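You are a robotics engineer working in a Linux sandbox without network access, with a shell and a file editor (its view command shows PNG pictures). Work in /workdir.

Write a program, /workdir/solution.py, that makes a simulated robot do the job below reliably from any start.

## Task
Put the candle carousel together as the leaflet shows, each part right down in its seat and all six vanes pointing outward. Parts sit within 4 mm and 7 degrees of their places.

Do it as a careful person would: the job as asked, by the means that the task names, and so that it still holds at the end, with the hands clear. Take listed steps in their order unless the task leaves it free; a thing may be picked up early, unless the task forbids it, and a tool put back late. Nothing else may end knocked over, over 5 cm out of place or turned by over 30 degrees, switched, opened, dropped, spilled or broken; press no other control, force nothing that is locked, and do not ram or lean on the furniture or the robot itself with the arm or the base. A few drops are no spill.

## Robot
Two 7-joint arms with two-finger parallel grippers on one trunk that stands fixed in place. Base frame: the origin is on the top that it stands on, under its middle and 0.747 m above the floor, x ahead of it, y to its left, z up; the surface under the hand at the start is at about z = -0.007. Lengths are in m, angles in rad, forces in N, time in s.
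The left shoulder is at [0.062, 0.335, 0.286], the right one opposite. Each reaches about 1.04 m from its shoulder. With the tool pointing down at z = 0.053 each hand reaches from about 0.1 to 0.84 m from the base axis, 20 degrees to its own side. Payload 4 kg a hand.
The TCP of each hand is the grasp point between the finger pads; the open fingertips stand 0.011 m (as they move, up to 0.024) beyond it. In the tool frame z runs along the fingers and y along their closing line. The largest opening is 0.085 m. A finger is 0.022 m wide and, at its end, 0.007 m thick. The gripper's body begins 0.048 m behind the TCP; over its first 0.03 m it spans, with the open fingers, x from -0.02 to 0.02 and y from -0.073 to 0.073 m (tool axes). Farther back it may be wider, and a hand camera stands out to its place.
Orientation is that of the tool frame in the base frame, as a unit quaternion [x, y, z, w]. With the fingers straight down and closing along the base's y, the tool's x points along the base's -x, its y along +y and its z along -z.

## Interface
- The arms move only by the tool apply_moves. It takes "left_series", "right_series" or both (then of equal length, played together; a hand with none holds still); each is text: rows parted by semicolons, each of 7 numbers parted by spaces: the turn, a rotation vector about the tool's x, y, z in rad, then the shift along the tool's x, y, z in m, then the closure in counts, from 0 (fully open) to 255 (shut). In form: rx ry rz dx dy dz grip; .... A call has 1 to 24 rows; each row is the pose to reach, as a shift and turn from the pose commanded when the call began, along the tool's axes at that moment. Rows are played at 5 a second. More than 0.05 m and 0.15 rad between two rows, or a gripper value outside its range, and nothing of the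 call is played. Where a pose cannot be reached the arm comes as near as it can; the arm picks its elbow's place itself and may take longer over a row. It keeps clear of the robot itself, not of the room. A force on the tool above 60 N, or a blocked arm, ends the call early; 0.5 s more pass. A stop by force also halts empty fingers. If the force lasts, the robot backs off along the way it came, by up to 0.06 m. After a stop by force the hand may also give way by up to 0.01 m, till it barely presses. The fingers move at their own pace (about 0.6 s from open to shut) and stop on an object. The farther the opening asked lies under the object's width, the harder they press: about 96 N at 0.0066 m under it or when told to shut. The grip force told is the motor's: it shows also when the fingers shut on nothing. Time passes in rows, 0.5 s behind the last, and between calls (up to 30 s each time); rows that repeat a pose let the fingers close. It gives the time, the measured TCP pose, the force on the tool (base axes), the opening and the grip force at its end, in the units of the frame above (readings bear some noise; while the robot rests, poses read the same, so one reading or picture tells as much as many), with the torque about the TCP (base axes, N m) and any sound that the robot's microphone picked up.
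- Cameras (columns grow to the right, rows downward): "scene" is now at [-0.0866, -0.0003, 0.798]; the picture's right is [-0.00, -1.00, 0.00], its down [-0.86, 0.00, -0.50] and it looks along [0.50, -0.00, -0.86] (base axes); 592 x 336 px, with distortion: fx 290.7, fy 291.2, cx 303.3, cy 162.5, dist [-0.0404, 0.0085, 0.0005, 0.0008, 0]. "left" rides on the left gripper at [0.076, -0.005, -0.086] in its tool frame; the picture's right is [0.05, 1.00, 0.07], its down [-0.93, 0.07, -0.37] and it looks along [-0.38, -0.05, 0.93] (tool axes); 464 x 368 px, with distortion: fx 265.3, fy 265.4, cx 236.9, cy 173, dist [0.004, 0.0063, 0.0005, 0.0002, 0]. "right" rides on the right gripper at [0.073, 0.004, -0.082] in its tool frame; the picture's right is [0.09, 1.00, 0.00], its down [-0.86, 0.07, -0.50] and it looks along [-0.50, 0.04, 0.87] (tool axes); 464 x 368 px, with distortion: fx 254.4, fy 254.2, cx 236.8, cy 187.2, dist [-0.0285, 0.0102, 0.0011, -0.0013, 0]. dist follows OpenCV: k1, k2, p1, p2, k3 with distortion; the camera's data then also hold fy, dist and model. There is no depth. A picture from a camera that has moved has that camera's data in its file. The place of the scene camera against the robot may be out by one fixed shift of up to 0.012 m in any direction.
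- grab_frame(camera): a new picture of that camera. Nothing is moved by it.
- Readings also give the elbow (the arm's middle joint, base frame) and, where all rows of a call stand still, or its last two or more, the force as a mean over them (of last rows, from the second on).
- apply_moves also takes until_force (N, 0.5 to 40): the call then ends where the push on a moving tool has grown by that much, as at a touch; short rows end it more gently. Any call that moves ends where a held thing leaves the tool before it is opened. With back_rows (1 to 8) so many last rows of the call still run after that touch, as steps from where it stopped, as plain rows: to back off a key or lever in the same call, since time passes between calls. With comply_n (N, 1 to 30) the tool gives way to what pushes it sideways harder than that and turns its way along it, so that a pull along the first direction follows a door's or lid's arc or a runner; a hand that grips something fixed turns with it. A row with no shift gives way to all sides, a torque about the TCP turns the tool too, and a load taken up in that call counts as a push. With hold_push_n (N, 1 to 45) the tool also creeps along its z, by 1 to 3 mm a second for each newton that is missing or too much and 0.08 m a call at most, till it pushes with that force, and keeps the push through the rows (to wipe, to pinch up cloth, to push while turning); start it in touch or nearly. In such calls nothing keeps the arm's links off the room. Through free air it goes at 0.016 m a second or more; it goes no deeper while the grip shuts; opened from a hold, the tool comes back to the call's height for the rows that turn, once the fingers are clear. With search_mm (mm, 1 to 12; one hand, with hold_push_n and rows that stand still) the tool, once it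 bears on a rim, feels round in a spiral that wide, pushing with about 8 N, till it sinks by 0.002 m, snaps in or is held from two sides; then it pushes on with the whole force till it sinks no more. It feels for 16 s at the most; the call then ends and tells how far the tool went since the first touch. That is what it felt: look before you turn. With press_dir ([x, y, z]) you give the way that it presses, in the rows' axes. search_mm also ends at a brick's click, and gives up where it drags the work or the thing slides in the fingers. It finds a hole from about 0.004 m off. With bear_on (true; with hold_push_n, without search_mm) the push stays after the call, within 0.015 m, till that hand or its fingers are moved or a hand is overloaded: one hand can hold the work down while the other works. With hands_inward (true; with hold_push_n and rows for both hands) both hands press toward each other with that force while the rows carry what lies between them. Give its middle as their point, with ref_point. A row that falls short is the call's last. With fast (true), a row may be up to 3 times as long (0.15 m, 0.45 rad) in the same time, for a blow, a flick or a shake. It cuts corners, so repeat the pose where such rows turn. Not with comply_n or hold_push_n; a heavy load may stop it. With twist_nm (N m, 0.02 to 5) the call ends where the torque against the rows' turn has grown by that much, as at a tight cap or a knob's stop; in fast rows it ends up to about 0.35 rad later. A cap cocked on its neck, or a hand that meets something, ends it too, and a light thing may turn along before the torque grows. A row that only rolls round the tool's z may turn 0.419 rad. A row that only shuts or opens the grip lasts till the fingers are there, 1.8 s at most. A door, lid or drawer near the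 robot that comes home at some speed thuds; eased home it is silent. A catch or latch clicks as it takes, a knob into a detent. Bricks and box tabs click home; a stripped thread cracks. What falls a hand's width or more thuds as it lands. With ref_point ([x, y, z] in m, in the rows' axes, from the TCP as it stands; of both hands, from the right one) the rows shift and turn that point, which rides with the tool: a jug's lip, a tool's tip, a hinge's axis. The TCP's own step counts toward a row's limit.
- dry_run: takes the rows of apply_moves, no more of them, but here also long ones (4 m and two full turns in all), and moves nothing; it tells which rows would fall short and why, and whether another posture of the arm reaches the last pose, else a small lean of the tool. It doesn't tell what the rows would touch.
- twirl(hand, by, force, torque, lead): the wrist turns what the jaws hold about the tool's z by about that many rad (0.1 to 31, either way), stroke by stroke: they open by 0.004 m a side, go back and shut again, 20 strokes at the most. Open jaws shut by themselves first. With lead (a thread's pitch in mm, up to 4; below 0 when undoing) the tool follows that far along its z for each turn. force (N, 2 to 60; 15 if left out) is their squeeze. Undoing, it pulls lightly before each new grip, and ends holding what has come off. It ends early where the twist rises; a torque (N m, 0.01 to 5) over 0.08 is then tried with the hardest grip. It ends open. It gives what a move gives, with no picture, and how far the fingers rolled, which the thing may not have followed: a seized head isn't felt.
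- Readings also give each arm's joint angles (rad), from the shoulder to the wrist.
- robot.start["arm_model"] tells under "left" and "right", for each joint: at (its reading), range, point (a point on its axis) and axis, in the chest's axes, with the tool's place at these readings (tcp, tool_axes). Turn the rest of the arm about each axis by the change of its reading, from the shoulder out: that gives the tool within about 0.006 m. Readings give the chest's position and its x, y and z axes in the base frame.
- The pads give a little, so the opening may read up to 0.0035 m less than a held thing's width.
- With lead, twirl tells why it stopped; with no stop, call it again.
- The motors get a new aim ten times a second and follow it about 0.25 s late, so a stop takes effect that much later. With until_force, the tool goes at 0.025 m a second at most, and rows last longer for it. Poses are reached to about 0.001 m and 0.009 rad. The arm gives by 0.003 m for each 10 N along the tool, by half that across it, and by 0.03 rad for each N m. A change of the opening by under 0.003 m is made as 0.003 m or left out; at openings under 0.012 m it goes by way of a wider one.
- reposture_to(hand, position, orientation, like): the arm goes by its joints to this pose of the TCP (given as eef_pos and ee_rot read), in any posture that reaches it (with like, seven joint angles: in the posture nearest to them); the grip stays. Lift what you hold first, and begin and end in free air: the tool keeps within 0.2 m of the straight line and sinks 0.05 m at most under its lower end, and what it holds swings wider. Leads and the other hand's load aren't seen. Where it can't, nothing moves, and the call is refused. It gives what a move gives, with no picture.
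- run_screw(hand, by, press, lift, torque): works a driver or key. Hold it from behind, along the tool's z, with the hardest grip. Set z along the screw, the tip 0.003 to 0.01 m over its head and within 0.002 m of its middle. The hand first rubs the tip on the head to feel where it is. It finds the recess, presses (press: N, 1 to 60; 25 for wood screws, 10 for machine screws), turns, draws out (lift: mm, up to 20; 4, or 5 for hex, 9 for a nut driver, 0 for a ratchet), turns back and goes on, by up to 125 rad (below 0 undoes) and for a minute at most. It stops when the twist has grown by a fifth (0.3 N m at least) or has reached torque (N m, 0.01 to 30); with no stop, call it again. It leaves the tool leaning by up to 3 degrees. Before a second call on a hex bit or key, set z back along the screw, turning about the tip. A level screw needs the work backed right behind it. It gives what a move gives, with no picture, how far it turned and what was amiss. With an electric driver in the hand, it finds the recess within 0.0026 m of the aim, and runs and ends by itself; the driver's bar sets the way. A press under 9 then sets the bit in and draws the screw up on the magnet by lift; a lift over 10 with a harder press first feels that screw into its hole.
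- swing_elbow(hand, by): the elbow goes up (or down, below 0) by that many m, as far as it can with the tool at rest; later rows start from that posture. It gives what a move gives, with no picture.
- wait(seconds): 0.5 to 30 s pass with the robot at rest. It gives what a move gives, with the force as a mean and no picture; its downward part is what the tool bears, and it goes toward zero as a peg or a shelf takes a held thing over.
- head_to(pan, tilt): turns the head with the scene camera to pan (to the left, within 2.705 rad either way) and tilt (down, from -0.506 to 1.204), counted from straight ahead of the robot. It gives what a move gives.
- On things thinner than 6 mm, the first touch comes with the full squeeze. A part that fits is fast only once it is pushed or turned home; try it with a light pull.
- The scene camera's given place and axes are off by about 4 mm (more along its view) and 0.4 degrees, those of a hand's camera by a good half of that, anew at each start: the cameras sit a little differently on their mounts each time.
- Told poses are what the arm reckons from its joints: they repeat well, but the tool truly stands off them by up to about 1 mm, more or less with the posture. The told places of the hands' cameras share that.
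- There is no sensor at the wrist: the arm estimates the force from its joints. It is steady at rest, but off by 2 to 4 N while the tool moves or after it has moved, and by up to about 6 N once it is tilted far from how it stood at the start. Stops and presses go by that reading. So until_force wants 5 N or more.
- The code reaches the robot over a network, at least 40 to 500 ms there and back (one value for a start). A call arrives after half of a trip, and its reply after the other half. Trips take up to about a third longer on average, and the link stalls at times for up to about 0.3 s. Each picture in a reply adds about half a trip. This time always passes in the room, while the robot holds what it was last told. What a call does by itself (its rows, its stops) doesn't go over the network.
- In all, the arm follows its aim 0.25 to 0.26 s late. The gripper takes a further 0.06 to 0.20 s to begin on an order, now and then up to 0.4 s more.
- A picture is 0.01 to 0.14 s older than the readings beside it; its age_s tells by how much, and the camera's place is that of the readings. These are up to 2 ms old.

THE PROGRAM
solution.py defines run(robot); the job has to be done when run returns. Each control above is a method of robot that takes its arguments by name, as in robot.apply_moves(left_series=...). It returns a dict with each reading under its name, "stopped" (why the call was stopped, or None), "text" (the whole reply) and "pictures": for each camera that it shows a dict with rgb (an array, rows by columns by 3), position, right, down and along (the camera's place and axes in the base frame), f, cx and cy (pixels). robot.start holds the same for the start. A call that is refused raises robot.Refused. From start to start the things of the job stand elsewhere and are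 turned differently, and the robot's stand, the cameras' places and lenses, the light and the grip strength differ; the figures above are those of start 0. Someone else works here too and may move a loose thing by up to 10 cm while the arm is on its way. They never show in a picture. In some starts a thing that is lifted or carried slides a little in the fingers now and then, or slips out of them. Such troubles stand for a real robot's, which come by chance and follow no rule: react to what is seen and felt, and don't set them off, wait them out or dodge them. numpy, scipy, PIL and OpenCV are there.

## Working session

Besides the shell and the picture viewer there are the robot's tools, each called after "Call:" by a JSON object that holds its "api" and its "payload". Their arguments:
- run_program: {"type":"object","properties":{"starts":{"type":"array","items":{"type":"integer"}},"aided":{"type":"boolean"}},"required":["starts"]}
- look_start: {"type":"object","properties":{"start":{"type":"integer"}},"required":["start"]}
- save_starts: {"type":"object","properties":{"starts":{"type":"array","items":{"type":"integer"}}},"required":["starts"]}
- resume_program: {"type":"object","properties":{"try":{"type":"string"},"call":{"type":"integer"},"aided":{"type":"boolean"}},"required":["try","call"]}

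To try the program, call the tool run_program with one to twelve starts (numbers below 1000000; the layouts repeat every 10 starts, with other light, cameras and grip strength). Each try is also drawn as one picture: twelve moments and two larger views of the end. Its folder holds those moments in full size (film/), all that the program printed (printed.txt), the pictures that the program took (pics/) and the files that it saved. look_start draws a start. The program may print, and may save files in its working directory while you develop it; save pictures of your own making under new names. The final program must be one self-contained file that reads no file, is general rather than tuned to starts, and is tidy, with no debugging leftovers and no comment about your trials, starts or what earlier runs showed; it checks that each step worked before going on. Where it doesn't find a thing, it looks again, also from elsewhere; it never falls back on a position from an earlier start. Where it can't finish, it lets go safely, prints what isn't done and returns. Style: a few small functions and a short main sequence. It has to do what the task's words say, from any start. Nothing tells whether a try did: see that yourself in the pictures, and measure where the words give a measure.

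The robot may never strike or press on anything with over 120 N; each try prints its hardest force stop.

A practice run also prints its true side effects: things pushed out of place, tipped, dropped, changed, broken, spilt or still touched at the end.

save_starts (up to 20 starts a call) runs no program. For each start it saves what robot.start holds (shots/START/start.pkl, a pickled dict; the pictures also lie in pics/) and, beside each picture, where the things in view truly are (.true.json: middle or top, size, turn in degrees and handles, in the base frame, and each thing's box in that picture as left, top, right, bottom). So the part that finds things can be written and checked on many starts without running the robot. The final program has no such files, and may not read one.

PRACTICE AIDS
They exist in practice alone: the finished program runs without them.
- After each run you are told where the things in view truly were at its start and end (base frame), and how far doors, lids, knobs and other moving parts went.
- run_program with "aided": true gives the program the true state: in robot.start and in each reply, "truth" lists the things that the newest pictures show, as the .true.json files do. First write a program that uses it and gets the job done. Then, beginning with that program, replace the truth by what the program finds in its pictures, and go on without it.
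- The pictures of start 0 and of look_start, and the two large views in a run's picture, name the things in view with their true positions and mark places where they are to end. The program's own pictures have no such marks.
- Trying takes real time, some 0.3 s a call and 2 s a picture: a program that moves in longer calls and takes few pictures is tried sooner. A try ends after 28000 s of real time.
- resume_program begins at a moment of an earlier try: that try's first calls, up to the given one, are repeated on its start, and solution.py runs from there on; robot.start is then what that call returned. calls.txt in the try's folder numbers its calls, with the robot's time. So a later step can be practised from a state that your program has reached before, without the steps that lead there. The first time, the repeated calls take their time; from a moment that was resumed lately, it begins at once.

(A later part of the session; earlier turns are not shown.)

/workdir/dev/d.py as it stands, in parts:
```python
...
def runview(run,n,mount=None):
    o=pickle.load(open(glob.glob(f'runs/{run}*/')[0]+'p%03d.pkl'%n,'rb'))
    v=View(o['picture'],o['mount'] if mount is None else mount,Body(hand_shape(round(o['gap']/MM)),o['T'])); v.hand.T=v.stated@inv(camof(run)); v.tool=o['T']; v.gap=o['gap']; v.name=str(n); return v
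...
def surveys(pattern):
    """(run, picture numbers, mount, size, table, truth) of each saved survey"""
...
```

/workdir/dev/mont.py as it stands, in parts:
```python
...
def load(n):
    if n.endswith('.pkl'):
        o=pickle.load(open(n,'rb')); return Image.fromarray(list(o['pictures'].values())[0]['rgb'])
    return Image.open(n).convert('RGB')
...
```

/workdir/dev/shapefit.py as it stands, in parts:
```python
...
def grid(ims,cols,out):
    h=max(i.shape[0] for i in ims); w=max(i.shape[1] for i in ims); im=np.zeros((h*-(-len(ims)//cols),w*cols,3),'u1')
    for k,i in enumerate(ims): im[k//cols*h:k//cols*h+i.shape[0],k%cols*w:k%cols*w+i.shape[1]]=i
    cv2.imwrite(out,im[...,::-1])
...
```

```bash
cd /workdir && cat src/70_job.py
```

```text
# ---------------------------------------------------------------- what is where

STANDING, FREE = (3, 3, 0.7, 0, 0, 4), (3, 3, 1, 2, 2, 4)

# In the leaflet's order: what carries each part, its seats there (mm), and how far it slides down into them.
Seating = collections.namedtuple("Seating", "carrier seats stroke")
ON_PEGS = Seating("turntable", [pose((x, y, 7.6)) for x, y in PEGS], 9.6)
SEATINGS = {
    "turntable": Seating("base", [pose((0, 0, 20.2))], 20.8),
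    "fir": ON_PEGS, "snowman": ON_PEGS,
    "candle": Seating("base", [pose((x, y, 19.2)) for x, y in CUPS], 12.2),
    "post": Seating("base", [pose((x, y, 17.5)) for x, y in SOCKETS], 13.5),
    "beam": Seating("base", [pose((0, 0, 130))], 42.5),
    "hub": Seating("beam", [yawed(a, (0, 0, 23.5)) for a in around(24)[:4]], 19),
    "vane": Seating("hub", [yawed(a) @ pose((19.18, 0, 24.8)) for a in around(6)], 15.5),
}


def check(ok, complaint):
    if not ok:
        raise Trouble(complaint)


class Scene:
    """The model of the table: all things on it, and which seat each seated part has."""

    def __init__(self):
        self.things, self.seated, self.size, self.table = fixtures(), {}, 1.0, -0.007

    def named(self, name):
        return [b for b in self.things if b.name == name]

    def besides(self, body):
        return [b for b in self.things if b is not body]

    def loose(self):
        return [b for b in self.things if b.name in SEATINGS and b not in self.seated]

    def undone(self):
        done = collections.Counter(b.name for b in self.seated)
        return [name for name in SEATINGS for _ in range(KINDS[name].count - done[name])]

    def free_seats(self, name):
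        taken = [index for b, index in self.seated.items() if SEATINGS[b.name] is SEATINGS[name]]
        return [index for index in range(len(SEATINGS[name].seats)) if index not in taken]

    def seat_pose(self, name, index):
        seat = SEATINGS[name].seats[index]
        return self.named(SEATINGS[name].carrier)[0].T @ pose(seat[:3, 3] * MM * self.size, turn_of(seat))

    def shift(self, body, T):
        """Moves the model of a body, with all that is seated on it."""
        for part in self.seated:
            if SEATINGS[part.name].carrier == body.name:
                self.shift(part, T @ inv(body.T) @ part.T)
        body.T = T

    def measure(self, body, views, least=0.25):
        """Corrects the pose of the base or of a seated part; tells whether it is there."""
        others, plain = self.besides(body), body.posed(body.T)
        jumped = nudged(plain, min(views, key=lambda v: np.linalg.norm(v.eye - body.at)), others)
        play = (2, 2, 0.5, 1, 1, 3) if body.name in ("hub", "vane") else STANDING
        supports = [fit(b, views, play, others, reaches=(4, 3, 3, 2, 2, 2)) - doubt for b, doubt in ((plain, 0), (jumped, 0.08))]
        dev_fit("seated" if least < 0.25 else "carrier", (plain, jumped)[np.argmax(supports)], body.T, views[-1], max(supports), supports[0])  # dev
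        if max(supports) > least:
            self.shift(body, (plain, jumped)[np.argmax(supports)].T)
        return max(supports) > least

    def measure_spin(self, body, view):
        """Finds how the turntable or the hub is turned."""
        shape, count = (SHAPES["pegs"], 60) if body.name == "turntable" else (body.shape, 20)
        trials = [Body(shape, body.T @ yawed(np.radians(3 * (k - count / 2))), self.size) for k in range(count)]
        self.shift(body, max(trials, key=lambda b: fit(
            b, [view], (0, 0, 0, 0, 0, 2), self.besides(body) + [body.posed(b.T)], reaches=(2, 2))).T)

    def resemblance(self, body, view):
        return likeness(body, [tint(view, KINDS[body.name].colour, self.besides(body))])

    def measure_loose(self, part, views):
        before = part.T
        support = fit(part, views, FREE if part.name == "vane" else STANDING, self.things)
        like = self.resemblance(part, views[-1])
        dev_fit("approach", part, before, views[-1], support, like)  # dev
        check(like > 0.05 and like + support > 0.5, f"the {part.name} is not where it was seen")
        if KINDS[part.name].symmetry == 36:
            part.T = part.T @ yawed(yaw_of(inv(part.T) @ before))

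    def missed_in(self, view, held):
        """The loose parts that the view should show and does not."""
        near = [b for b in self.loose() if b is not held and np.linalg.norm((b.at - view.hand.at)[:2]) < 0.2]
        clear = [b for b in near if view.shows(b.world(b.shape.cloud(-1, 0)), self.besides(b)).mean() > 0.7]
        return [b for b in clear if self.resemblance(b, view) < 0.05 and fit(b.posed(b.T), [view], STANDING) < 0.25]


# ---------------------------------------------------------------- the job

SURVEY = [(0.45, -0.42), (0.68, -0.4), (0.68, -0.17), (0.48, -0.18), (0.42, 0.06), (0.24, 0.14), (0.22, -0.1)]

# Offsets (mm) at which a part that has landed on a rim is tried again; the first is along the camera's view.
PROBES = [(0, 0), (1.2, 0), (-1.2, 0), (0.4, 1), (0.4, -1), (2.4, 0), (-2.4, 0), (-0.8, 1.2), (-0.8, -1.2), (1.6, 1.4), (1.6, -1.4)]


class Job:
    """Takes the parts to their seats. `load` is the part in the hand, `in_hand` its pose in the tool frame."""

    def __init__(self, robot):
        self.arm, self.scene = Arm(robot), Scene()
        self.load, self.failed, self.wary = None, [], True

    def above_all(self, T):
        """The pose raised until the hand and its load pass over every part."""
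        top = max([self.scene.table + 0.16] + [b.top for b in self.scene.seated])
        points = hand_shape(0, camera=True).corners
        if self.load:
            points = np.vstack([points, moved(self.in_hand, self.load.shape.corners * self.load.size)])
        return within_reach(raised(T, max(0, top + 0.035 - moved(T, points)[:, 2].min())))

    def travel(self, goal):
        arm = self.arm
        legs = ((arm.move, self.above_all(arm.aim), 0.01), (arm.swing, self.above_all(goal), 0.01),
                (functools.partial(arm.move, step=0.012), goal, 1e-4))
        for go, T, near in legs:
            if abs((T - arm.aim) * [0.1, 0.1, 0.1, 1]).max() > near:
                stopped = go(T)
                self.feel_load()
                check(not stopped, "the hand met something on its way")

    def feel_load(self):
        if self.load and self.arm.gap < 0.6 * self.held_gap:
            self.load = None
            raise Trouble("it slipped out of the fingers")

    def look(self):
        """A new view, which also tells how the load now sits in the hand."""
        self.feel_load()
        view = self.arm.look()
        if self.load:
            self.load.T = track(self.origin, self.first_view, view)
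            self.in_hand = inv(view.hand.T) @ self.load.T
            dev_save("in hand", self.load)  # dev
        return view

    def look_around(self):
        """A new view, in which the parts nearby must still be in their places."""
        view = self.look()
        missed = self.scene.missed_in(view, self.load)
        print(*[f"MISSED {b.name} p{DEV['n']}" for b in missed])  # dev
        check(not (missed and self.wary), "a part has been moved")
        return view

    def look_down_at(self, goal):
        """A view from travelling height over the goal, with the fingers straight down."""
        self.travel(self.above_all(pose(goal[:3, 3]) @ aligning(goal[:3, 2], -UP) @ pose(turn=turn_of(goal))))
        return self.look_around()

    def survey(self, offset):
        arm, views = self.arm, []
        arm.move(within_reach(raised(self.above_all(arm.aim), 0.06)))
        if not self.load:
            arm.jaws(0.085)
        for x, y in np.add(SURVEY, offset):
            self.travel(arm.aimed((x, y, 0.48), (x, y, 0)))
            views.append(self.look())
        return views

    def calibrate(self, base):
        """Measures the parts' size, the table's height and the camera's mount on close views of the base."""
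        views, trials = [], []
        for twist, pitch, height in ((-1.4, 0.5, 0.11), (-0.1, 0.1, 0.2), (1.1, -0.15, 0.15), (2.3, 0.5, 0.11)):
            self.travel(yawed(twist, base.at + UP * height) @ FINGERS_DOWN @ pose(turn=(0, pitch, 0)))
            views.append(self.look())
        for turn in around(6)[:3]:
            trial = base.posed(base.T @ yawed(turn))
            for _ in range(4):
                support = fit(trial, views, (9, 9, 9, 0, 0, 5), reaches=(10, 8, 6, 4, 3, 2, 2), calibrate=True)
            trials.append((support, trial, self.arm.mount.copy()))
            self.arm.mount[:] = np.eye(4)
        support, base, mount = max(trials, key=lambda t: t[0])
        print("calibrated", np.round([t[0] for t in trials], 2), round(base.size, 3), base.at / MM)  # dev
        check(support > 0.35, "the base is not where it was seen")
        self.scene.size, self.scene.table, self.arm.mount[:] = base.size, base.at[2], mount
        self.scene.things.append(base)

    def take_stock(self, offset):
        """Looks over the whole table and finds the base and all that is loose."""
        scene, views = self.scene, self.survey(offset)
        spots, known = table_spots(views, scene.table), scene.named("base")
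        if not known or not scene.measure(known[0], views):
            found = find("base", scene.size, spots, views, fixtures())
            check(found, "the base is not found")
            if known:
                scene.shift(known[0], min(found[0].T @ placings([(0, 0, 0)], around(2)), key=lambda T: abs(T - known[0].T).sum()))
            else:
                self.calibrate(found[0])
                spots[:, 2] = scene.table
        scene.things = [b for b in scene.things if b in scene.seated or b is self.load or b.name in ("robot", "base")]
        for name, kind in KINDS.items():
            missing = kind.count - len(scene.named(name))
            if missing > 0:
                scene.things += find(name, 1.0 if name == "leaflet" else scene.size, spots, views, scene.things, missing)

    def reach_for(self, part, grasp):
        """Brings the open fingers around the part, measuring it on the way."""
        arm, scene = self.arm, self.scene
        goal = part.T @ grasp.tool
        hover = pose(unit(UP - goal[:3, 1] * goal[2, 1]) * (part.top + 0.045 - goal[2, 3]))
        views = [self.look_down_at(goal)]
        scene.measure_loose(part, views)
        arm.closure = int(255 * (1 - (grasp.hold.width * part.size + 16) / 85.2))
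        self.travel(hover @ part.T @ grasp.tool)
        scene.measure_loose(part, views + [self.look_around()])
        goal = part.T @ grasp.tool
        self.failed.append(goal)
        check(not arm.move(goal, until_force=6), "the fingers met something on their way down")
        check(np.linalg.norm((arm.T - goal)[:3, 3]) < 2.5 * MM, "the hand does not reach it")

    def grip(self, part, grasp):
        """Shuts the fingers, and measures how the part sits in them."""
        arm, width = self.arm, grasp.hold.width * MM * part.size
        arm.jaws(0)
        print("  gap", arm.gap, round(width, 4))  # dev
        if abs(arm.gap - width) > 3 * MM:
            arm.jaws(max(arm.gap, width) + 0.012)
            raise Trouble("the fingers did not get it")
        self.failed.pop()
        view = arm.look()
        side = view.hand.T[:3, 1]
        part.T = pose(side * (side @ (view.hand.T - part.T @ grasp.tool)[:3, 3])) @ part.T
        before = part.T  # dev
        fit(part, [view], (0.7, 0.3, 0.4, 0.3, 0.3, 0.7), axes=view.hand.T @ pose(UP * 0.01), reaches=(4, 3, 2, 2))
        dev_fit("gripped", part, before, view, 0, 0, arm.T)  # dev
        self.load, self.in_hand = part, inv(view.hand.T) @ part.T
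        self.origin, self.first_view, self.held_gap = part.posed(part.T), view, arm.gap

    def pick(self, name):
        scene = self.scene
        part = next((b for b in scene.loose() if b.name == name), None)
        check(part, "none is found")
        if name == "hub":
            scene.measure_spin(part, self.look_down_at(pose(part.at) @ FINGERS_DOWN))
        free = scene.free_seats(name)
        grasp, seat, self.spin = choose_grasp(part, [scene.seat_pose(name, i) for i in free], scene.things, scene.table, self.failed)
        check(grasp.cost < 40, "there is no room to take it")
        self.seat = free[seat]
        self.reach_for(part, grasp)
        self.grip(part, grasp)
        self.arm.move(raised(self.arm.aim, 0.025), step=0.008)

    def carrying(self, T, height=0.0):
        """The tool pose that holds the load at some height over a pose."""
        return raised(T, height) @ inv(self.in_hand)

    def sink(self, seat):
        """Lowers the load into a seat, feeling around wherever it lands on a rim; tells if it got there."""
        arm, level, turn = self.arm, np.inf, 0
        while turn < len(PROBES):
            aim = pose(moved(yawed(yaw_of(arm.aim)), np.r_[PROBES[turn], 0] * MM)) @ seat
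            if turn:
                arm.follow([raised(arm.aim, 3 * MM), self.carrying(aim, level + 3 * MM)])
            arm.move(self.carrying(aim, -7 * MM), until_force=7)
            self.look()
            short = self.load.at[2] - seat[2, 3]
            print("  PUSH", self.load.name, turn, ((self.load.T - seat)[:3, 3] / MM).round(1))  # dev
            if short < 3 * MM:
                return short > -4.5 * MM
            if short < level - 2 * MM:
                seat, level, turn = aim, short, 0
            turn += 1
        return False

    def let_go(self):
        arm, self.load = self.arm, None
        arm.jaws(arm.gap + 0.008)
        arm.move(raised(arm.aim, 0.02), step=0.01)
        arm.move(self.above_all(arm.aim))
        arm.jaws(0.085)

    def put_back(self):
        self.travel(self.carrying(self.origin.T, 0.035))
        self.sink(self.origin.T)
        self.let_go()

    def target(self):
        return self.scene.seat_pose(self.origin.name, self.seat) @ self.spin

    def line_up(self, carrier, height):
        """Measures the load and what will carry it in one view, and holds the load over its seat."""
        for _ in range(2):
            check(self.scene.measure(carrier, [self.look()]), f"the {carrier.name} is not where it was seen")
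            self.arm.move(self.carrying(self.target(), height), until_force=7)

    def place(self):
        scene, seating = self.scene, SEATINGS[self.load.name]
        stroke = seating.stroke * MM * scene.size
        view = self.look_down_at(self.carrying(self.target()))
        check(scene.measure(scene.named("base")[0], [view]), "the base is not where it was seen")
        self.travel(self.carrying(self.target(), stroke + 0.03))
        for _ in range(2):
            self.line_up(scene.named(seating.carrier)[0], stroke + 0.006)
            if self.sink(self.target()):
                return self.let_go()
            self.arm.move(raised(self.arm.aim, stroke + 0.02), step=0.008)
        self.failed.append(self.carrying(self.target()))
        self.put_back()
        raise Trouble("it does not go down into its seat")

    def confirm(self, part):
        """Looks whether the part has stayed in its seat, if need be from other sides."""
        for twist in (yaw_of(self.arm.aim), 0, -1.3, 1.3):
            view = self.look_down_at(yawed(twist, self.arm.aim[:3, 3]) @ FINGERS_DOWN)
            if self.scene.measure(part, [view], least=0.2):
                return self.scene.measure_spin(part, view) if part.name == "turntable" else None
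        del self.scene.seated[part]
        raise Trouble("it did not stay in its seat")

    def mount(self, name):
        """Seats one part; after any trouble it looks over the table anew and tries again."""
        for attempt, offset in enumerate([(0, 0), (0, 0), (-0.05, 0.05), (0, -0.06), (-0.06, -0.03), (0, 0.06)]):
            print("==", name, self.arm.reply["clock"])  # dev
            try:
                self.wary = not attempt
                if attempt or not self.scene.named("base"):
                    self.take_stock(offset)
                if not self.load:
                    self.pick(name)
                part = self.load
                self.place()
                part.T, self.scene.seated[part], self.wary = self.target(), self.seat, False
                return self.confirm(part)
            except Trouble as trouble:
                print(f"{name}: {trouble}")
        raise Trouble(f"the {name} could not be seated")

    def withdraw(self):
        """Sets down what the hand still holds and takes it clear."""
        if self.load:
            with contextlib.suppress(Trouble):
                self.put_back()
        self.arm.move(within_reach(raised(self.above_all(self.arm.aim), 0.08)))
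        self.arm.look()  # dev


def run(robot):
    park_left_hand(robot)
    job = Job(robot)
    try:
        for name in job.scene.undone():
            job.mount(name)
    except Trouble as trouble:
        print(f"Stopped: {trouble}. Not in place: {', '.join(job.scene.undone())}.")
    job.withdraw()
```

```bash
cd /workdir && cat dev/tail.py && cat dev/d.py && cat dev/det.py && cat dev/brief.py && cat build.py && cat dev/L.sh && cat dev/show.py && ls runs
```

```text
# dev helpers
import pickle, traceback
DEV = dict(n=0)
np.set_printoptions(precision=2, suppress=True, linewidth=200)
def dev_picture(arm, picture):
    DEV["n"] += 1
    pickle.dump(dict(picture={k: v for k, v in picture.items()}, T=arm.T, gap=arm.gap, truth=DEV.get("truth"), mount=arm.mount.copy(), camera=arm.camera), open("p%03d.pkl" % DEV["n"], "wb"))
def dev_move(arm, options):
    r = arm.reply; e = (arm.T[:3, 3] - arm.aim[:3, 3]) / MM
    print("      mv t=%.0f" % r["clock"], np.round(arm.T[:3, 3] / MM), "e", e.round(1), np.degrees(turn_of(arm.T @ inv(arm.aim))).round(1), "F", r["right_contact_force"], "gap %.1f" % (arm.gap / MM), np.round(r["right_joint angles"], 1), options or "", r["stopped"] or "", r.get("sound", "") or "")
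    if r["stopped"] and "until_force" not in options or "search_mm" in options: print("      mv TEXT", [l for l in r["text"].split("\n") if not l.startswith(("left_", "right_", "chest", "head", "clock"))])
def dev_fit(what, body, before, view, support, like, axes=None):
    R = np.eye(3) if axes is None else axes[:3, :3]
    print("  p%d" % DEV["n"], what, body.name, "q %.2f %.2f" % (support, like), ((body.at - before[:3, 3]) @ R / MM).round(1), (np.degrees(turn_of(body.T @ inv(before))) @ R).round(1))
    pickle.dump((DEV["n"], what, body.name, body.T, body.size, before), open("fits.pkl", "ab"))
def dev_track(part, slide, scores):
    print("  p%d" % DEV["n"], "in hand", part.name, "q %.2f %.2f" % tuple(scores), *(["SLIDE", slide] if slide.any() else []))
def dev_save(what, body):
    pickle.dump((DEV["n"], what, body.name, body.T, body.size, body.T), open("fits.pkl", "ab"))
_run = run
def run(robot):
    class R:
        def __getattr__(self, k): return getattr(robot, k)
        def grab_frame(self, **k):
            r = robot.grab_frame(**k); DEV["truth"] = r.get("truth"); return r
    try: _run(R())
    except Trouble as t: print("GAVE UP", t)
    except Exception: print(traceback.format_exc())
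    print('\n' * 700 + ' ' * 3000)
import glob,pickle,time,sys,os
exec(open('dev/shapefit.py').read())
for f in sorted(glob.glob('src/*.py')): exec(compile(open(f).read(),f,'exec'))
NAMES={'carousel base':'base','turntable':'turntable','toy fir':'fir','toy snowman':'snowman','turned post':'post','cross beam':'beam','small candle':'candle','vane hub':'hub','vane':'vane'}
def loadview(f,mount,gap,M):
    pic=list(pickle.load(open(f,'rb'))['pictures'].values())[0]
    v=View(pic,mount,None); v.hand=Body(hand_shape(round(gap/MM)),v.stated@inv(M)); v.name=f; return v
def data(st):
    D=f'runs/006_start{st}/'; M=mountof2(st); mount=np.eye(4); o=pickle.load(open(D+'start.pkl','rb'))
    get=lambda n:[loadview(f,mount,0.085,M) for f in sorted(glob.glob(D+n+'*.pkl'))]
    bodies=[Body(SHAPES[NAMES[t['name']]],yawed(np.radians(t['yaw']),[*t['centre'][:2],t['foot_top_z'][0]]),1.0,NAMES[t['name']]) for t in o['truth'] if t['name'] in NAMES and t['name']!='vane']
    return get,mount,bodies,o['truth']
@functools.lru_cache(None)
def camof(run):
    o=pickle.load(open(glob.glob(f'runs/{run}*/')[0]+'p001.pkl','rb')); return o['camera'] if 'camera' in o else inv(o['T'])@View(o['picture'],np.eye(4),None).stated
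def runview(run,n,mount=None):
    o=pickle.load(open(glob.glob(f'runs/{run}*/')[0]+'p%03d.pkl'%n,'rb'))
    v=View(o['picture'],o['mount'] if mount is None else mount,Body(hand_shape(round(o['gap']/MM)),o['T'])); v.hand.T=v.stated@inv(camof(run)); v.tool=o['T']; v.gap=o['gap']; v.name=str(n); return v
def runfits(run):
    f=open(glob.glob(f'runs/{run}*/')[0]+'fits.pkl','rb'); out=[]
    while 1:
        try: out.append(pickle.load(f))
        except EOFError: return out
def surveys(pattern):
    """(run, picture numbers, mount, size, table, truth) of each saved survey"""
    out=[]
    for d in sorted(glob.glob(f'runs/{pattern}*/')):
        if os.path.exists(d+'surveys.pkl'): out+=pickle.load(open(d+'surveys.pkl','rb')); continue
        P=[pickle.load(open(f,'rb')) for f in sorted(glob.glob(d+'p[0-9]*.pkl'))]; res=[]
        hi=[abs(p['picture']['position'][2]-.48)<.003 for p in P]; k=0
        while k<len(P):
            if all(hi[k:k+7]) and k+7<=len(P):
                truth={(t['name'],*t['centre']):t for p in P[k:k+7] for t in p.get('truth') or []}
                res.append((d[5:-1],list(range(k+1,k+8)),P[-1]['mount'],list(truth.values()))); k+=7
            else: k+=1
        pickle.dump(res,open(d+'surveys.pkl','wb')); out+=res
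    return out
def truebodies(truth):
    s=[t['size'][2] for t in truth if t['name']=='turntable'][0]/.1523
    return s,[Body(SHAPES[NAMES[t['name']]],yawed(np.radians(t['yaw']),[*t['centre'][:2],t['foot_top_z'][0]]),s,NAMES[t['name']]) for t in truth if t['name'] in NAMES and t['name']!='vane']
exec(open('dev/d.py').read())
cal=pickle.load(open('dev/cal.pkl','rb')); ims=[]
def sets(which):
    for w in which:
        if w[0]!='0':
            st=int(w); get,mount,bodies,truth=data(st); mount[:],size,BT=cal[st]; yield w,get('survey'),truth
        else:
            seen=set()
            for run,ns,m,truth in surveys(w):
                if run not in seen and truth: seen.add(run); yield run[-2:],[runview(run,n,m.copy()) for n in ns],truth
if __name__=='__main__':
  only=sys.argv[1].split(',')
  for st,V,truth in sets(sys.argv[2:]):
    size,B=truebodies(truth); t0=time.time(); spots=table_spots(V,B[0].at[2]); known=fixtures(); line=[]
    for n,k in list(KINDS.items())[1:]:
        if only!=['all'] and n not in only: continue
        F=find(n,1.0 if n=='leaflet' else size,spots,V,known,k.count); known+=F[:k.count]; bad=''
        for b in F[:k.count]:
            c=b.world((b.shape.corners.min(0)+b.shape.corners.max(0))/2); ts=[t for t in truth if NAMES.get(t['name'])==n]
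            if ts and n!='vane':
                t=min(ts,key=lambda t:np.linalg.norm(c-t['centre'])); e=np.linalg.norm((c-t['centre'])[:2])
                if e>.004 or b.T[2,2]<.99 or n=='base' and abs(np.sin(yaw_of(b.T)-np.radians(t['yaw'])))>.05: bad+=f'BAD{e/MM:.0f}'
        d=np.array([b.dbg for b in F]+[(0,0)]*7)*100; line.append(f'{n[:4]} {d[:k.count,0].min():.0f},{d[:k.count,1].min():.0f}/{d[k.count,0]:.0f},{d[k.count,1]:.0f}{bad}')
    print(st,*line,f'{time.time()-t0:.0f}s',flush=True)
    ims+=[cv2.resize(overlay(V[0],known,1),None,fx=.7,fy=.7,interpolation=cv2.INTER_AREA)]
  grid(ims,4,'v/a.png' if sys.argv[2][0]=='0' else 'v/b.png')
import sys,glob,re
for d in sorted(glob.glob(f'runs/{sys.argv[1]}*/')):
    print('\n#',d,end=' ')
    for l in open(d+'printed.txt'):
        l=l.rstrip()
        if 'SLIDE' in l: print(' S'+re.sub(r' +',',',l[l.rindex('[')+1:-1].strip()),end=''); continue
        if l.startswith('calibrated'): print(' size',l.split(']')[1].split()[0],end=''); continue
        if not l.strip() or ' mv ' in l or l.startswith(('found','  gap','  SEARCH')) or re.match(r'  p\d',l): continue
        if l.startswith('=='): w=l.split(); print(f' |{w[1][:4]}@{float(w[2]):.0f}',end='')
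        elif l.startswith('  PUSH'): w=l.split('[')[1].strip(']').split(); print(' '+w[2],end='')
        elif l.startswith('  plan'):
            c=sum(map(float,l.split('[')[1].strip(']').split()))
            if c>3: print(f' cost{c:.0f}',end='')
        else: print(' <'+l.strip()[:100]+'>',end='')
    print()
import glob,sys
s="\n\n".join(open(f).read() for f in sorted(glob.glob('src/*.py')))
if len(sys.argv)>1: s="".join(l for l in s.splitlines(True) if not l.rstrip().endswith('# dev'))
else: s+=open('dev/tail.py').read()
open('solution.py','w').write(s); compile(s,'solution.py','exec'); print(s.count('\n'),'lines')
awk -v a="$2" -v b="$3" '/^== /{t=$3+0; on=(t>=a-1 && t<b-1)} on' runs/$1/printed.txt | grep -v '^\s*$' | sed -E 's/\[[-0-9. ]{26,}\]//; s/stopped in row [0-9]+ \(right hand\)://; s/, .press_dir.*\]//; s/ +/ /g' | cut -c1-${4:-150}
# usage: show.py RUN cols k cropw,croph|0 n n n
exec(open('dev/d.py').read())
run,cols,k,crop=sys.argv[1:5]; F=runfits(run); ims=[]
for n in map(int,sys.argv[5:]):
    v=runview(run,n); bs={}
    for f in F:
        if f[0]==n: bs[f[2]]=Body(SHAPES[f[2]],f[3],f[4],f[2])
    bs=list(bs.values())
    c=None if crop=='0' else tuple(map(int,crop.split(',')))
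    if c and len(c)==4:
        im=overlay(v,bs,float(k)); K=float(k); im=im[int(c[1]*K):int(c[3]*K),int(c[0]*K):int(c[2]*K)]
    else: im=overlay(v,bs,float(k),c if bs else None)
    im=np.ascontiguousarray(im); cv2.putText(im,str(n),(3,16),0,.6,(255,255,0),2); ims.append(im)
grid(ims,int(cols),'v/s.png')
002_start5
003_start1
004_start1
005_start1
006_start20
006_start21
006_start22
006_start23
006_start24
006_start25
006_start26
006_start27
006_start28
006_start29
007_start31
007_start32
008_start31
008_start32
009_start33
009_start34
009_start35
009_start36
009_start37
009_start38
010_start40
010_start41
010_start42
010_start43
010_start44
010_start45
010_start46
010_start48
011_start47
011_start49
011_start50
011_start51
011_start52
011_start53
011_start54
011_start55
011_start56
011_start58
```

View /workdir/start0/pics/000_scene.png

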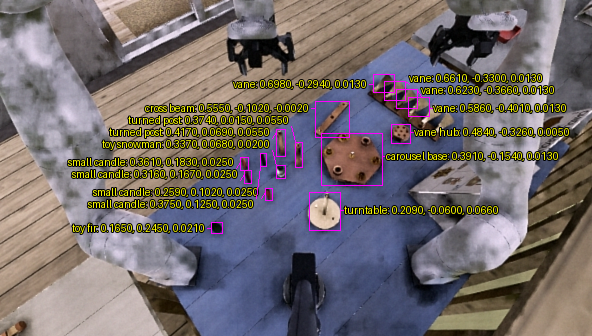

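```bash
cd /workdir && cat dev/shapefit.py | head -80; cat dev/mont.py; python dev/brief.py 011_start5[4568]; ls runs/011_start54 | tail -8; ls runs/011_start54/film
```

```text
import pickle,glob,json
from scipy.spatial import cKDTree
exec(open('src/10_geom.py').read()); exec(open('src/30_vision.py').read())
np.set_printoptions(precision=2,suppress=True,linewidth=200)
def hand_shape(gap):
    g=gap/MM/2; tip=24-13*(gap/0.085)**2
    pad=box((-12.5,12.5),(g-.5,g+9),(tip-40,tip+1.5)); link=np.vstack([box((-10,10),(g+5,g+16),(tip-4,)),box((-21,21),(g+3,g+35),(tip-40,)),box((-21,21),(3,73),(-60,))])
    return Shape([s*[1,m,1] for s in (pad,link) for m in (1,-1)]+[box((-22,22),(-73,73),(-80,-46))])
def loadview(f,mount,gap,M):
    pic=list(pickle.load(open(f,'rb'))['pictures'].values())[0]
    v=View(pic,mount,None); v.hand=Body(hand_shape(gap),v.stated@inv(M)); v.name=f; return v
def mountof(st,side):
    o=pickle.load(open(f'shots/{st}/start.pkl','rb')); v=View(o['pictures'][side],np.eye(4),None)
    return inv(pose(o[side+'_eef_pos'],Rotation.from_quat(o[side+'_ee_rot']).as_rotvec()))@v.stated
def shapefit(items,views,mount,camfree=True,off=0.4*MM,its=(8,6,4,3,3,2,2,2),shape_from=2,others=()):
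    # items: list of (maker, params, freekeys, [(Body, sigma6)])
    bodies=[b for it in items for b,_ in it[3]]; V=len(views); offs=np.zeros((V,3)); st0=[v.stated.copy() for v in views]; cam=np.zeros(7); f0=[v.focal.copy() for v in views]
    for n,reach in enumerate(its):
        sig=[*([3*MM]*3+[0.005]*3+[0.003] if camfree else [1e-8]*7),*[off]*(3*V)]; cur=[*cam,*offs.ravel()]; idx=[]
        for mk,P,keys,bs in items:
            k0=len(sig); sig+=[1.0 if n>=shape_from else 1e-6]*len(keys); b0=len(sig)
            for b,s in bs: sig+=list(np.array(s)+1e-8)
            idx.append((k0,b0))
        N=len(sig); cur=np.r_[cur,np.zeros(N-len(cur))]; H=np.diag(1/np.array(sig)**2); g=-H@cur; rs=[]
        for (mk,P,keys,bs),(k0,b0) in zip(items,idx):
            sh=mk(**P); alt=[mk(**{**P,k:P[k]+0.01}).marks for k in keys]; trees=[cKDTree(a) for a in alt]
            for j,(b,s) in enumerate(bs):
                b.shape=sh
                for vi,v in enumerate(views):
                    pts,nrm,gain=v.outline(b,bodies+list(others))
                    if len(pts)<5: continue
                    r,w=v.nearest_edges(v.project(pts),nrm,reach); G=np.einsum('nkj,nj->nk',gain,nrm); w=w/(1+(r/(reach/4))**2)**2
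                    J=np.zeros((len(r),N)); R=v.T[:3,:3]; J[:,:3]=-G@R; J[:,3:6]=-np.cross(pts-v.eye,G)@R; J[:,6]=((v.project(pts)-v.centre)*nrm).sum(1); J[:,7+3*vi:10+3*vi]=-G
                    loc=b.local(pts)
                    for k,(a,t) in enumerate(zip(alt,trees)):
                        dd,ii=t.query(loc); J[:,k0+k]=(((a[ii]-loc)@b.T[:3,:3].T)*G).sum(1)/0.01*(dd<.2*MM)
                    J[:,b0+6*j:b0+6*j+3]=G; J[:,b0+6*j+3:b0+6*j+6]=np.cross(pts-b.at,G)
                    H+=J.T@(J*w[:,None]); g+=J.T@(w*r); rs.append(np.abs(r))
        d=np.linalg.solve(H,g); C=np.sqrt(np.diag(inv(H))); cam+=d[:7]; mount[:]=mount@pose(d[:3],d[3:6]); offs+=d[7:7+3*V].reshape(V,3)
        for v,s,o,f in zip(views,st0,offs,f0): v.stated=pose(o)@s; v.focal=f*(1+cam[6])
        for (mk,P,keys,bs),(k0,b0) in zip(items,idx):
            for k,key in enumerate(keys): P[key]+=np.clip(d[k0+k],-1.5,1.5)
            for j,(b,s) in enumerate(bs):
                e=d[b0+6*j:b0+6*j+6]; b.T=pose(b.at+e[:3],e[3:])@pose(-b.at)@b.T; b.shape=mk(**P)
    print('median res',np.median(np.concatenate(rs)),'mount',mount[:3,3]/MM,turn_of(mount)*1000,'f',cam[6]); print('offs rms',np.sqrt((offs**2).mean(0))/MM,np.abs(offs).max(0)/MM)
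    for (mk,P,keys,bs),(k0,b0) in zip(items,idx):
        print(mk.__name__,', '.join(f'{k}={P[k]:.2f}' for k in P))
        for b,_ in bs: print('   ',b.at/MM,np.degrees(Rotation.from_matrix(b.T[:3,:3]).as_euler('ZYX')))
def overlay(v,bodies,k=3,crop=None):
    im=cv2.resize((255*(v.rgb/255)**.75).astype('u1'),None,fx=k,fy=k,interpolation=cv2.INTER_CUBIC); al=[]
    for b in bodies:
        uv=(v.project(v.outline(b,bodies)[0])+.5)*k-.5; al.append(uv)
        for u in uv.round().astype(int): im[u[1],u[0]]=(0,255,255); im[u[1],u[0]+1]=(0,255,255)
    if crop:
        c=np.vstack(al[:1]); c=((c.min(0)+c.max(0))/2).astype(int) if len(c) else np.array(im.shape[1::-1])//2; c=np.clip(c,np.array(crop)//2,np.array(im.shape[1::-1])-np.array(crop)//2)
        im=im[c[1]-crop[1]//2:c[1]+crop[1]//2,c[0]-crop[0]//2:c[0]+crop[0]//2]
    return im
def grid(ims,cols,out):
    h=max(i.shape[0] for i in ims); w=max(i.shape[1] for i in ims); im=np.zeros((h*-(-len(ims)//cols),w*cols,3),'u1')
    for k,i in enumerate(ims): im[k//cols*h:k//cols*h+i.shape[0],k%cols*w:k%cols*w+i.shape[1]]=i
    cv2.imwrite(out,im[...,::-1])
FLAT=[.02,.02,0,0,0,.3]; FLATZ=[.02,.02,.02,0,0,.3]
def base(R,h,sr,so,si,sh,cr,co,ci,ch,dr,dh,wr,wh,pr,ph):
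    hexa=lathe((0,R),(h,R),sides=6); S=[hexa]; rims=[]
    for k,a in enumerate(around(6)):
        if k%3==0: w=dict(x=sr*np.cos(a),y=sr*np.sin(a)); S.append(lathe((h-2,so),(sh,so),**w)); rims.append(ring(si,sh,**w))
        else: w=dict(x=cr*np.cos(a),y=cr*np.sin(a)); S+=[lathe((h-2,co),(ch,co),**w),lathe((h-2,dr),(dh,dr),**w)]; rims.append(ring(ci,ch,**w))
    S+=[lathe((h-2,wr),(wh,wr)),lathe((h-2,pr),(ph-1,pr),(ph,pr-1),sides=12)]
    return Shape(S,rims)
def hub(R,h,cr,hr,w):
    sq=np.array([[hr-w,-w,h],[hr+w,-w,h],[hr+w,w,h],[hr-w,w,h]])
    return Shape([lathe((0,R),(h,R),sides=6,phase=np.pi/6)],[ring(cr,h,sides=16)]+[moved(yawed(a),sq) for a in around(6)])
def beam(L,w,h,cr,er,ex):
    return Shape([box((-L,L),(-w,w),(0,h))],[ring(cr,h),ring(er,h,ex,sides=16),ring(er,h,-ex,sides=16)])
def vane(x0,x1,bw,bh,pw,pl,xa,wa,xb,wb,xc,wc,th,zb,tw):
    blade=np.array([[x,s*w,t*th] for x,w in((xa,wa),(xb,wb),(xc,wc)) for s in(1,-1) for t in(1,-1)])
    return Shape([box((x0,x1),(-bw,bw),(0,bh)),np.vstack([box((-pw,pw),(-pw,pw),(1.2-pl,2)),box((1-pw,pw-1),(1-pw,pw-1),(-pl,))]),moved(pose((0,0,zb),(np.radians(tw),0,0)),blade)])
def rack(x0,x1,L,h,pitch,so,sh):
    ys=(np.arange(6)-2.5)*pitch
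    return Shape([box((x0,x1),(-L,L),(0,h))]+[box((-so,so),(y-so,y+so),(h-2,sh)) for y in ys])
import sys,pickle,glob
from PIL import Image, ImageDraw
def load(n):
    if n.endswith('.pkl'):
        o=pickle.load(open(n,'rb')); return Image.fromarray(list(o['pictures'].values())[0]['rgb'])
    return Image.open(n).convert('RGB')
out,cols,sc=sys.argv[1],int(sys.argv[2]),float(sys.argv[3]); fs=sys.argv[4:]
crop=None
if fs[0].startswith('crop='): crop=[int(x) for x in fs[0][5:].split(',')]; fs=fs[1:]
ims=[load(f) for f in fs]
if crop: ims=[i.crop(crop) for i in ims]
w=int(max(i.width for i in ims)*sc); h=int(max(i.height for i in ims)*sc)
im=Image.new('RGB',(w*cols,h*-(-len(ims)//cols)))
for k,i in enumerate(ims):
    i=i.resize((int(i.width*sc),int(i.height*sc)),Image.LANCZOS); ImageDraw.Draw(i).text((3,3),fs[k].split('/')[-1],fill=(255,255,0))
    im.paste(i,((k%cols)*w,(k//cols)*h))
im.save(out)

# runs/011_start54/  |turn@0 size 0.996 -0.4 |fir@162 S0.,-1.2,0. S0.,-0.8,0. S-0.6,-1.,0. -0.4 |snow@223 1.1 |cand@300 -0.5 |cand@352 S0.4,-1.,-3. 0.8 |cand@401 -0.4 |cand@447 S-2.4,-0.4,3.6 0.2 |post@496 1.6 |post@540 S0.,-2.,0. S0.,-1.8,-0.2 S0.,-2.,0.2 S0.,-1.8,0. 0. |beam@581 <MISSED beam p85> <beam: a part has been moved> |beam@591 cost56 <beam: there is no room to take it> |beam@620 cost56 <beam: there is no room to take it> |beam@660 cost56 <beam: there is no room to take it> |beam@701 cost56 <beam: there is no room to take it> |beam@742 cost56 <beam: there is no room to take it> <Stopped: the beam could not be seated. Not in place: beam, hub, vane, vane, vane, vane, vane, vane.>

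# runs/011_start55/  |turn@0 size 1.022 -0.2 |fir@160 cost5 0.2 |snow@210 7.4 0.2 |cand@263 S0.,-1.4,-3.2 1.1 |cand@304 -0.5 |cand@343 S0.,-2.4,-9.8 2.7 |cand@399 11.3 0.2 |post@444 1.7 |post@480 12.9 S0.,-0.8,-1. 2.1 |beam@521 0.5 |hub@563 -0. |vane@606 cost128 <vane: there is no room to take it> |vane@606 cost128 <vane: there is no room to take it> |vane@629 cost3 1.1 |vane@722 cost128 <vane: there is no room to take it> |vane@722 cost128 <vane: there is no room to take it> |vane@743 cost129 <vane: there is no room to take it> |vane@775 cost128 <vane: there is no room to take it> |vane@808 cost129 <vane: there is no room to take it> |vane@841 cost128 <vane: there is no room to take it> <Stopped: the vane could not be seated. Not in place: vane, vane, vane, vane, vane.>

# runs/011_start56/  |turn@0 size 0.987 <MISSED turntable p12> <turntable: a part has been moved> |turn@121 -0.4 |fir@206 S-5.2,-1.,0. S-6.,-2.,0. 3. |snow@256 7.8 7.4 7.3 9.3 0.4 |cand@323 -0.2 |cand@370 S0.8,-0.4,-4. 0.5 |cand@413 -0.5 |cand@451 0.5 |post@496 S0.,-1.,-2.2 2.7 |post@538 0.9 |beam@576 0.6 |hub@616 0.5 |vane@653 1.1 |vane@699 0.5 |vane@741 -0. |vane@788 0. |vane@838 cost5 -0.2 |vane@884 cost124 <vane: there is no room to take it> |vane@884 cost105 <vane: there is no room to take it> |vane@910 cost106 <vane: there is no room to take it> |vane@943 cost105 <vane: there is no room to take it> |vane@977 cost105 <vane: there is no room to take it> |vane@1011 cost106 <vane: there is no room to take it> <Stopped: the vane could not be seated. Not in place: vane.>

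# runs/011_start58/  |turn@0 size 1.016 -0.5 |fir@148 cost4 <REFUSED it found no way there; nothing moved [[ 1.49  0.7   0.    1.1  -0.    1.34 -2.79]]> 7.1 -0.3 |snow@206 cost4 0.7 |cand@249 S0.,-1.,-3.6 0.5 |cand@290 -0.3 |cand@330 -0.8 |cand@369 -0.2 |post@407 0.5 |post@445 1.2 |beam@481 0.6 |hub@518 -0.2 |vane@556 0.4 |vane@598 0.4 |vane@645 <vane: it slipped out of the fingers> |vane@672 0.9 |vane@746 0.7 |vane@788 cost341 <vane: there is no room to take it> |vane@788 cost341 <vane: there is no room to take it> |vane@809 cost340 <vane: there is no room to take it> |vane@839 cost340 <vane: there is no room to take it> |vane@872 cost341 <vane: there is no room to take it> |vane@902 cost340 <vane: there is no room to take it> <Stopped: the vane could not be seated. Not in place: vane, vane.>
p118.pkl
p119.pkl
p120.pkl
p121.pkl
pics
printed.txt
solution.py
surveys.pkl
00_0s.png
01_28s.png
02_61s.png
03_120s.png
04_156s.png
05_208s.png
06_282s.png
07_358s.png
08_446s.png
09_552s.png
10_682s.png
11_800s.png
```

```bash
cd /workdir && export OMP_NUM_THREADS=1 OPENBLAS_NUM_THREADS=1 && cat > /tmp/a.py <<'E'
exec(open('dev/d.py').read())
ims=[]
for r in ('54','55','56','58'):
    S=surveys('011_start'+r); print(r,[s[1][0] for s in S])
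    run,ns,m,truth=S[-1]
    for n in (ns[1],ns[2]):
        ims.append(runview(run,n).rgb)
grid(ims,4,'v/a.png')
E
python /tmp/a.py
```

```text
54 [1, 86, 93, 100, 107, 114]
55 [1, 104, 111, 126, 133, 140, 147, 154]
56 [1, 13, 153, 160, 167, 174, 181]
58 [1, 121, 144, 151, 158, 165, 172]
```

View /workdir/v/a.png

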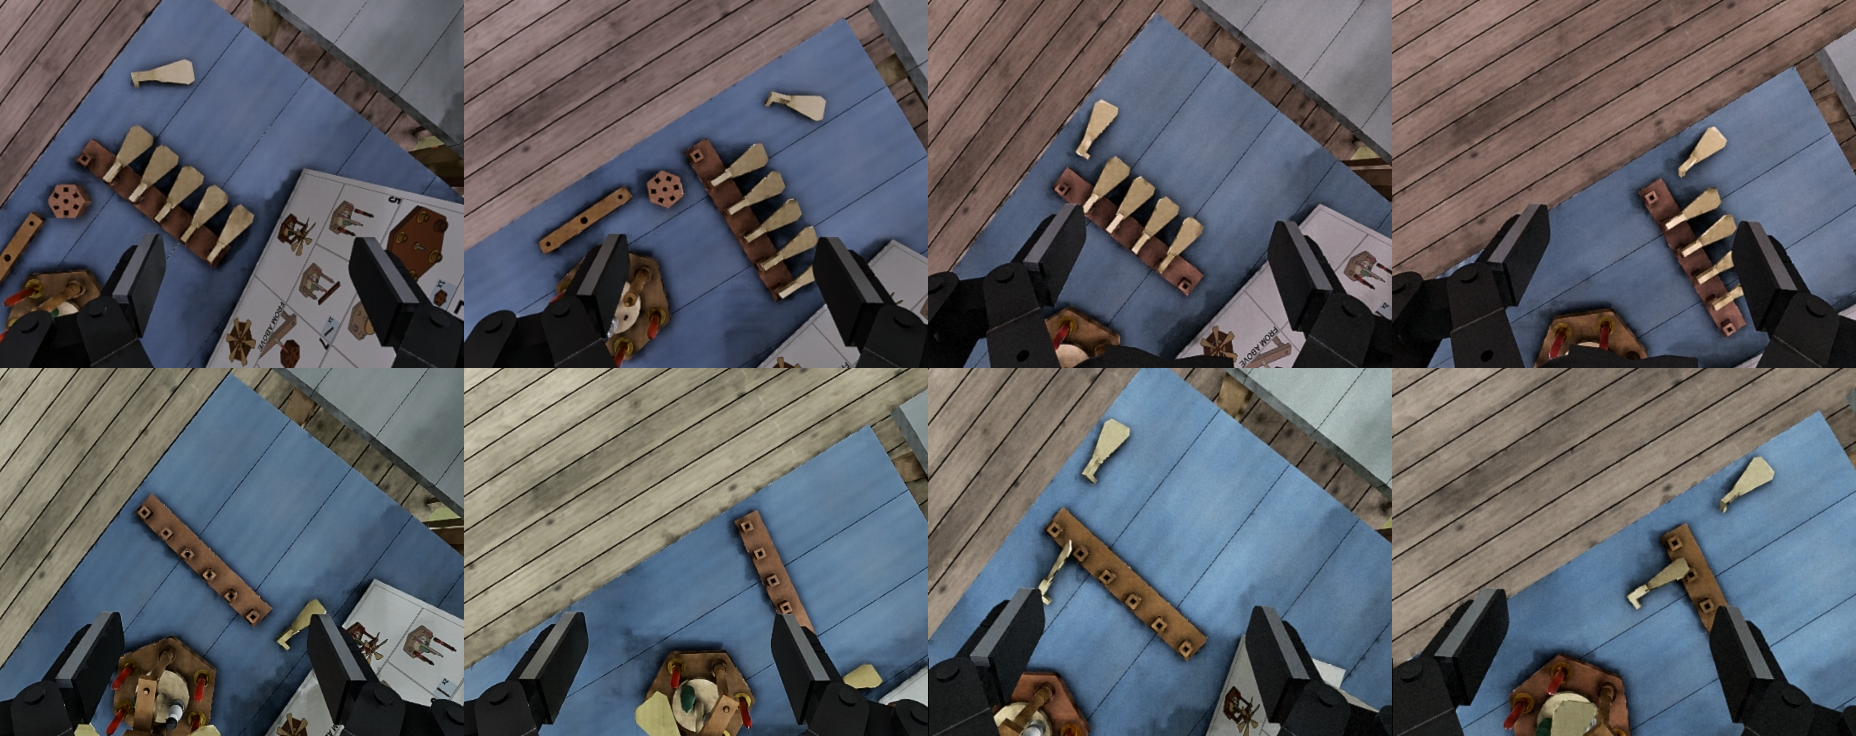

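Call:
{"api": "save_starts", "payload": {"starts": [1005,1015,1025,1035,1045,1055,1065,1075,1085,1095,1006,1016,1026,1036,1046,1056,1066,1076,1086,1096]}}

```text
shots/1005: start.pkl, pics/000_scene.true.json, pics/000_right.true.json, pics/000_left.true.json
shots/1015: start.pkl, pics/000_scene.true.json, pics/000_right.true.json, pics/000_left.true.json
shots/1025: start.pkl, pics/000_scene.true.json, pics/000_right.true.json, pics/000_left.true.json
shots/1035: start.pkl, pics/000_scene.true.json, pics/000_right.true.json, pics/000_left.true.json
shots/1045: start.pkl, pics/000_scene.true.json, pics/000_right.true.json, pics/000_left.true.json
shots/1055: start.pkl, pics/000_scene.true.json, pics/000_right.true.json, pics/000_left.true.json
shots/1065: start.pkl, pics/000_scene.true.json, pics/000_right.true.json, pics/000_left.true.json
shots/1075: start.pkl, pics/000_scene.true.json, pics/000_right.true.json, pics/000_left.true.json
shots/1085: start.pkl, pics/000_scene.true.json, pics/000_right.true.json, pics/000_left.true.json
shots/1095: start.pkl, pics/000_scene.true.json, pics/000_right.true.json, pics/000_left.true.json
shots/1006: start.pkl, pics/000_scene.true.json, pics/000_right.true.json, pics/000_left.true.json
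shots/1016: start.pkl, pics/000_scene.true.json, pics/000_right.true.json, pics/000_left.true.json
shots/1026: start.pkl, pics/000_scene.true.json, pics/000_right.true.json, pics/000_left.true.json
shots/1036: start.pkl, pics/000_scene.true.json, pics/000_right.true.json, pics/000_left.true.json
shots/1046: start.pkl, pics/000_scene.true.json, pics/000_right.true.json, pics/000_left.true.json
shots/1056: start.pkl, pics/000_scene.true.json, pics/000_right.true.json, pics/000_left.true.json
shots/1066: start.pkl, pics/000_scene.true.json, pics/000_right.true.json, pics/000_left.true.json
shots/1076: start.pkl, pics/000_scene.true.json, pics/000_right.true.json, pics/000_left.true.json
shots/1086: start.pkl, pics/000_scene.true.json, pics/000_right.true.json, pics/000_left.true.json
shots/1096: start.pkl, pics/000_scene.true.json, pics/000_right.true.json, pics/000_left.true.json
```

```bash
cd /workdir && python - <<'E'
import json,glob
for d in sorted(glob.glob('shots/10??'),key=lambda s:s[::-1]):
    out=set()
    for f in glob.glob(d+'/pics/*.true.json'):
        o=json.load(open(f)); o=o if isinstance(o,list) else o.get('things',o)
        for t in o:
            if t['name']=='vane': out.add((t['centre'][0],t['centre'][1],round(t['foot_top_z'][1]-t['foot_top_z'][0],4),t['foot_top_z'][0]))
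    lo=min(o[3] for o in out)
    print(d,[o for o in out if o[3]<lo+.004][:2],len(out))
E
python dev/mont.py v/a.png 5 0.6 shots/10?5/pics/000_right.png shots/10?6/pics/000_right.png
```

```text
shots/1005 [(0.763, -0.228, 0.067, -0.035)] 4
shots/1015 [(0.766, -0.231, 0.067, -0.035)] 4
shots/1025 [(0.769, -0.217, 0.06, -0.025)] 4
shots/1035 [(0.763, -0.235, 0.067, -0.035)] 4
shots/1045 [(0.766, -0.221, 0.06, -0.025)] 4
shots/1055 [(0.763, -0.229, 0.067, -0.035)] 4
shots/1065 [(0.769, -0.226, 0.067, -0.035)] 4
shots/1075 [(0.763, -0.233, 0.067, -0.035)] 4
shots/1085 [(0.767, -0.228, 0.067, -0.035)] 4
shots/1095 [(0.762, -0.227, 0.067, -0.035)] 4
shots/1006 [(0.661, -0.332, 0.036, -0.006), (0.698, -0.294, 0.036, -0.006)] 4
shots/1016 [(0.661, -0.332, 0.036, -0.006), (0.698, -0.294, 0.036, -0.006)] 4
shots/1026 [(0.661, -0.332, 0.036, -0.006), (0.698, -0.294, 0.036, -0.006)] 4
shots/1036 [(0.661, -0.332, 0.036, -0.006), (0.698, -0.294, 0.036, -0.006)] 4
shots/1046 [(0.698, -0.295, 0.036, -0.006), (0.661, -0.332, 0.036, -0.006)] 4
shots/1056 [(0.661, -0.332, 0.036, -0.006), (0.698, -0.294, 0.036, -0.006)] 4
shots/1066 [(0.661, -0.332, 0.036, -0.006), (0.698, -0.294, 0.036, -0.006)] 4
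shots/1076 [(0.661, -0.332, 0.036, -0.006), (0.698, -0.294, 0.036, -0.006)] 4
shots/1086 [(0.661, -0.332, 0.036, -0.006), (0.698, -0.294, 0.036, -0.006)] 4
shots/1096 [(0.661, -0.332, 0.036, -0.006), (0.698, -0.294, 0.036, -0.006)] 4
```

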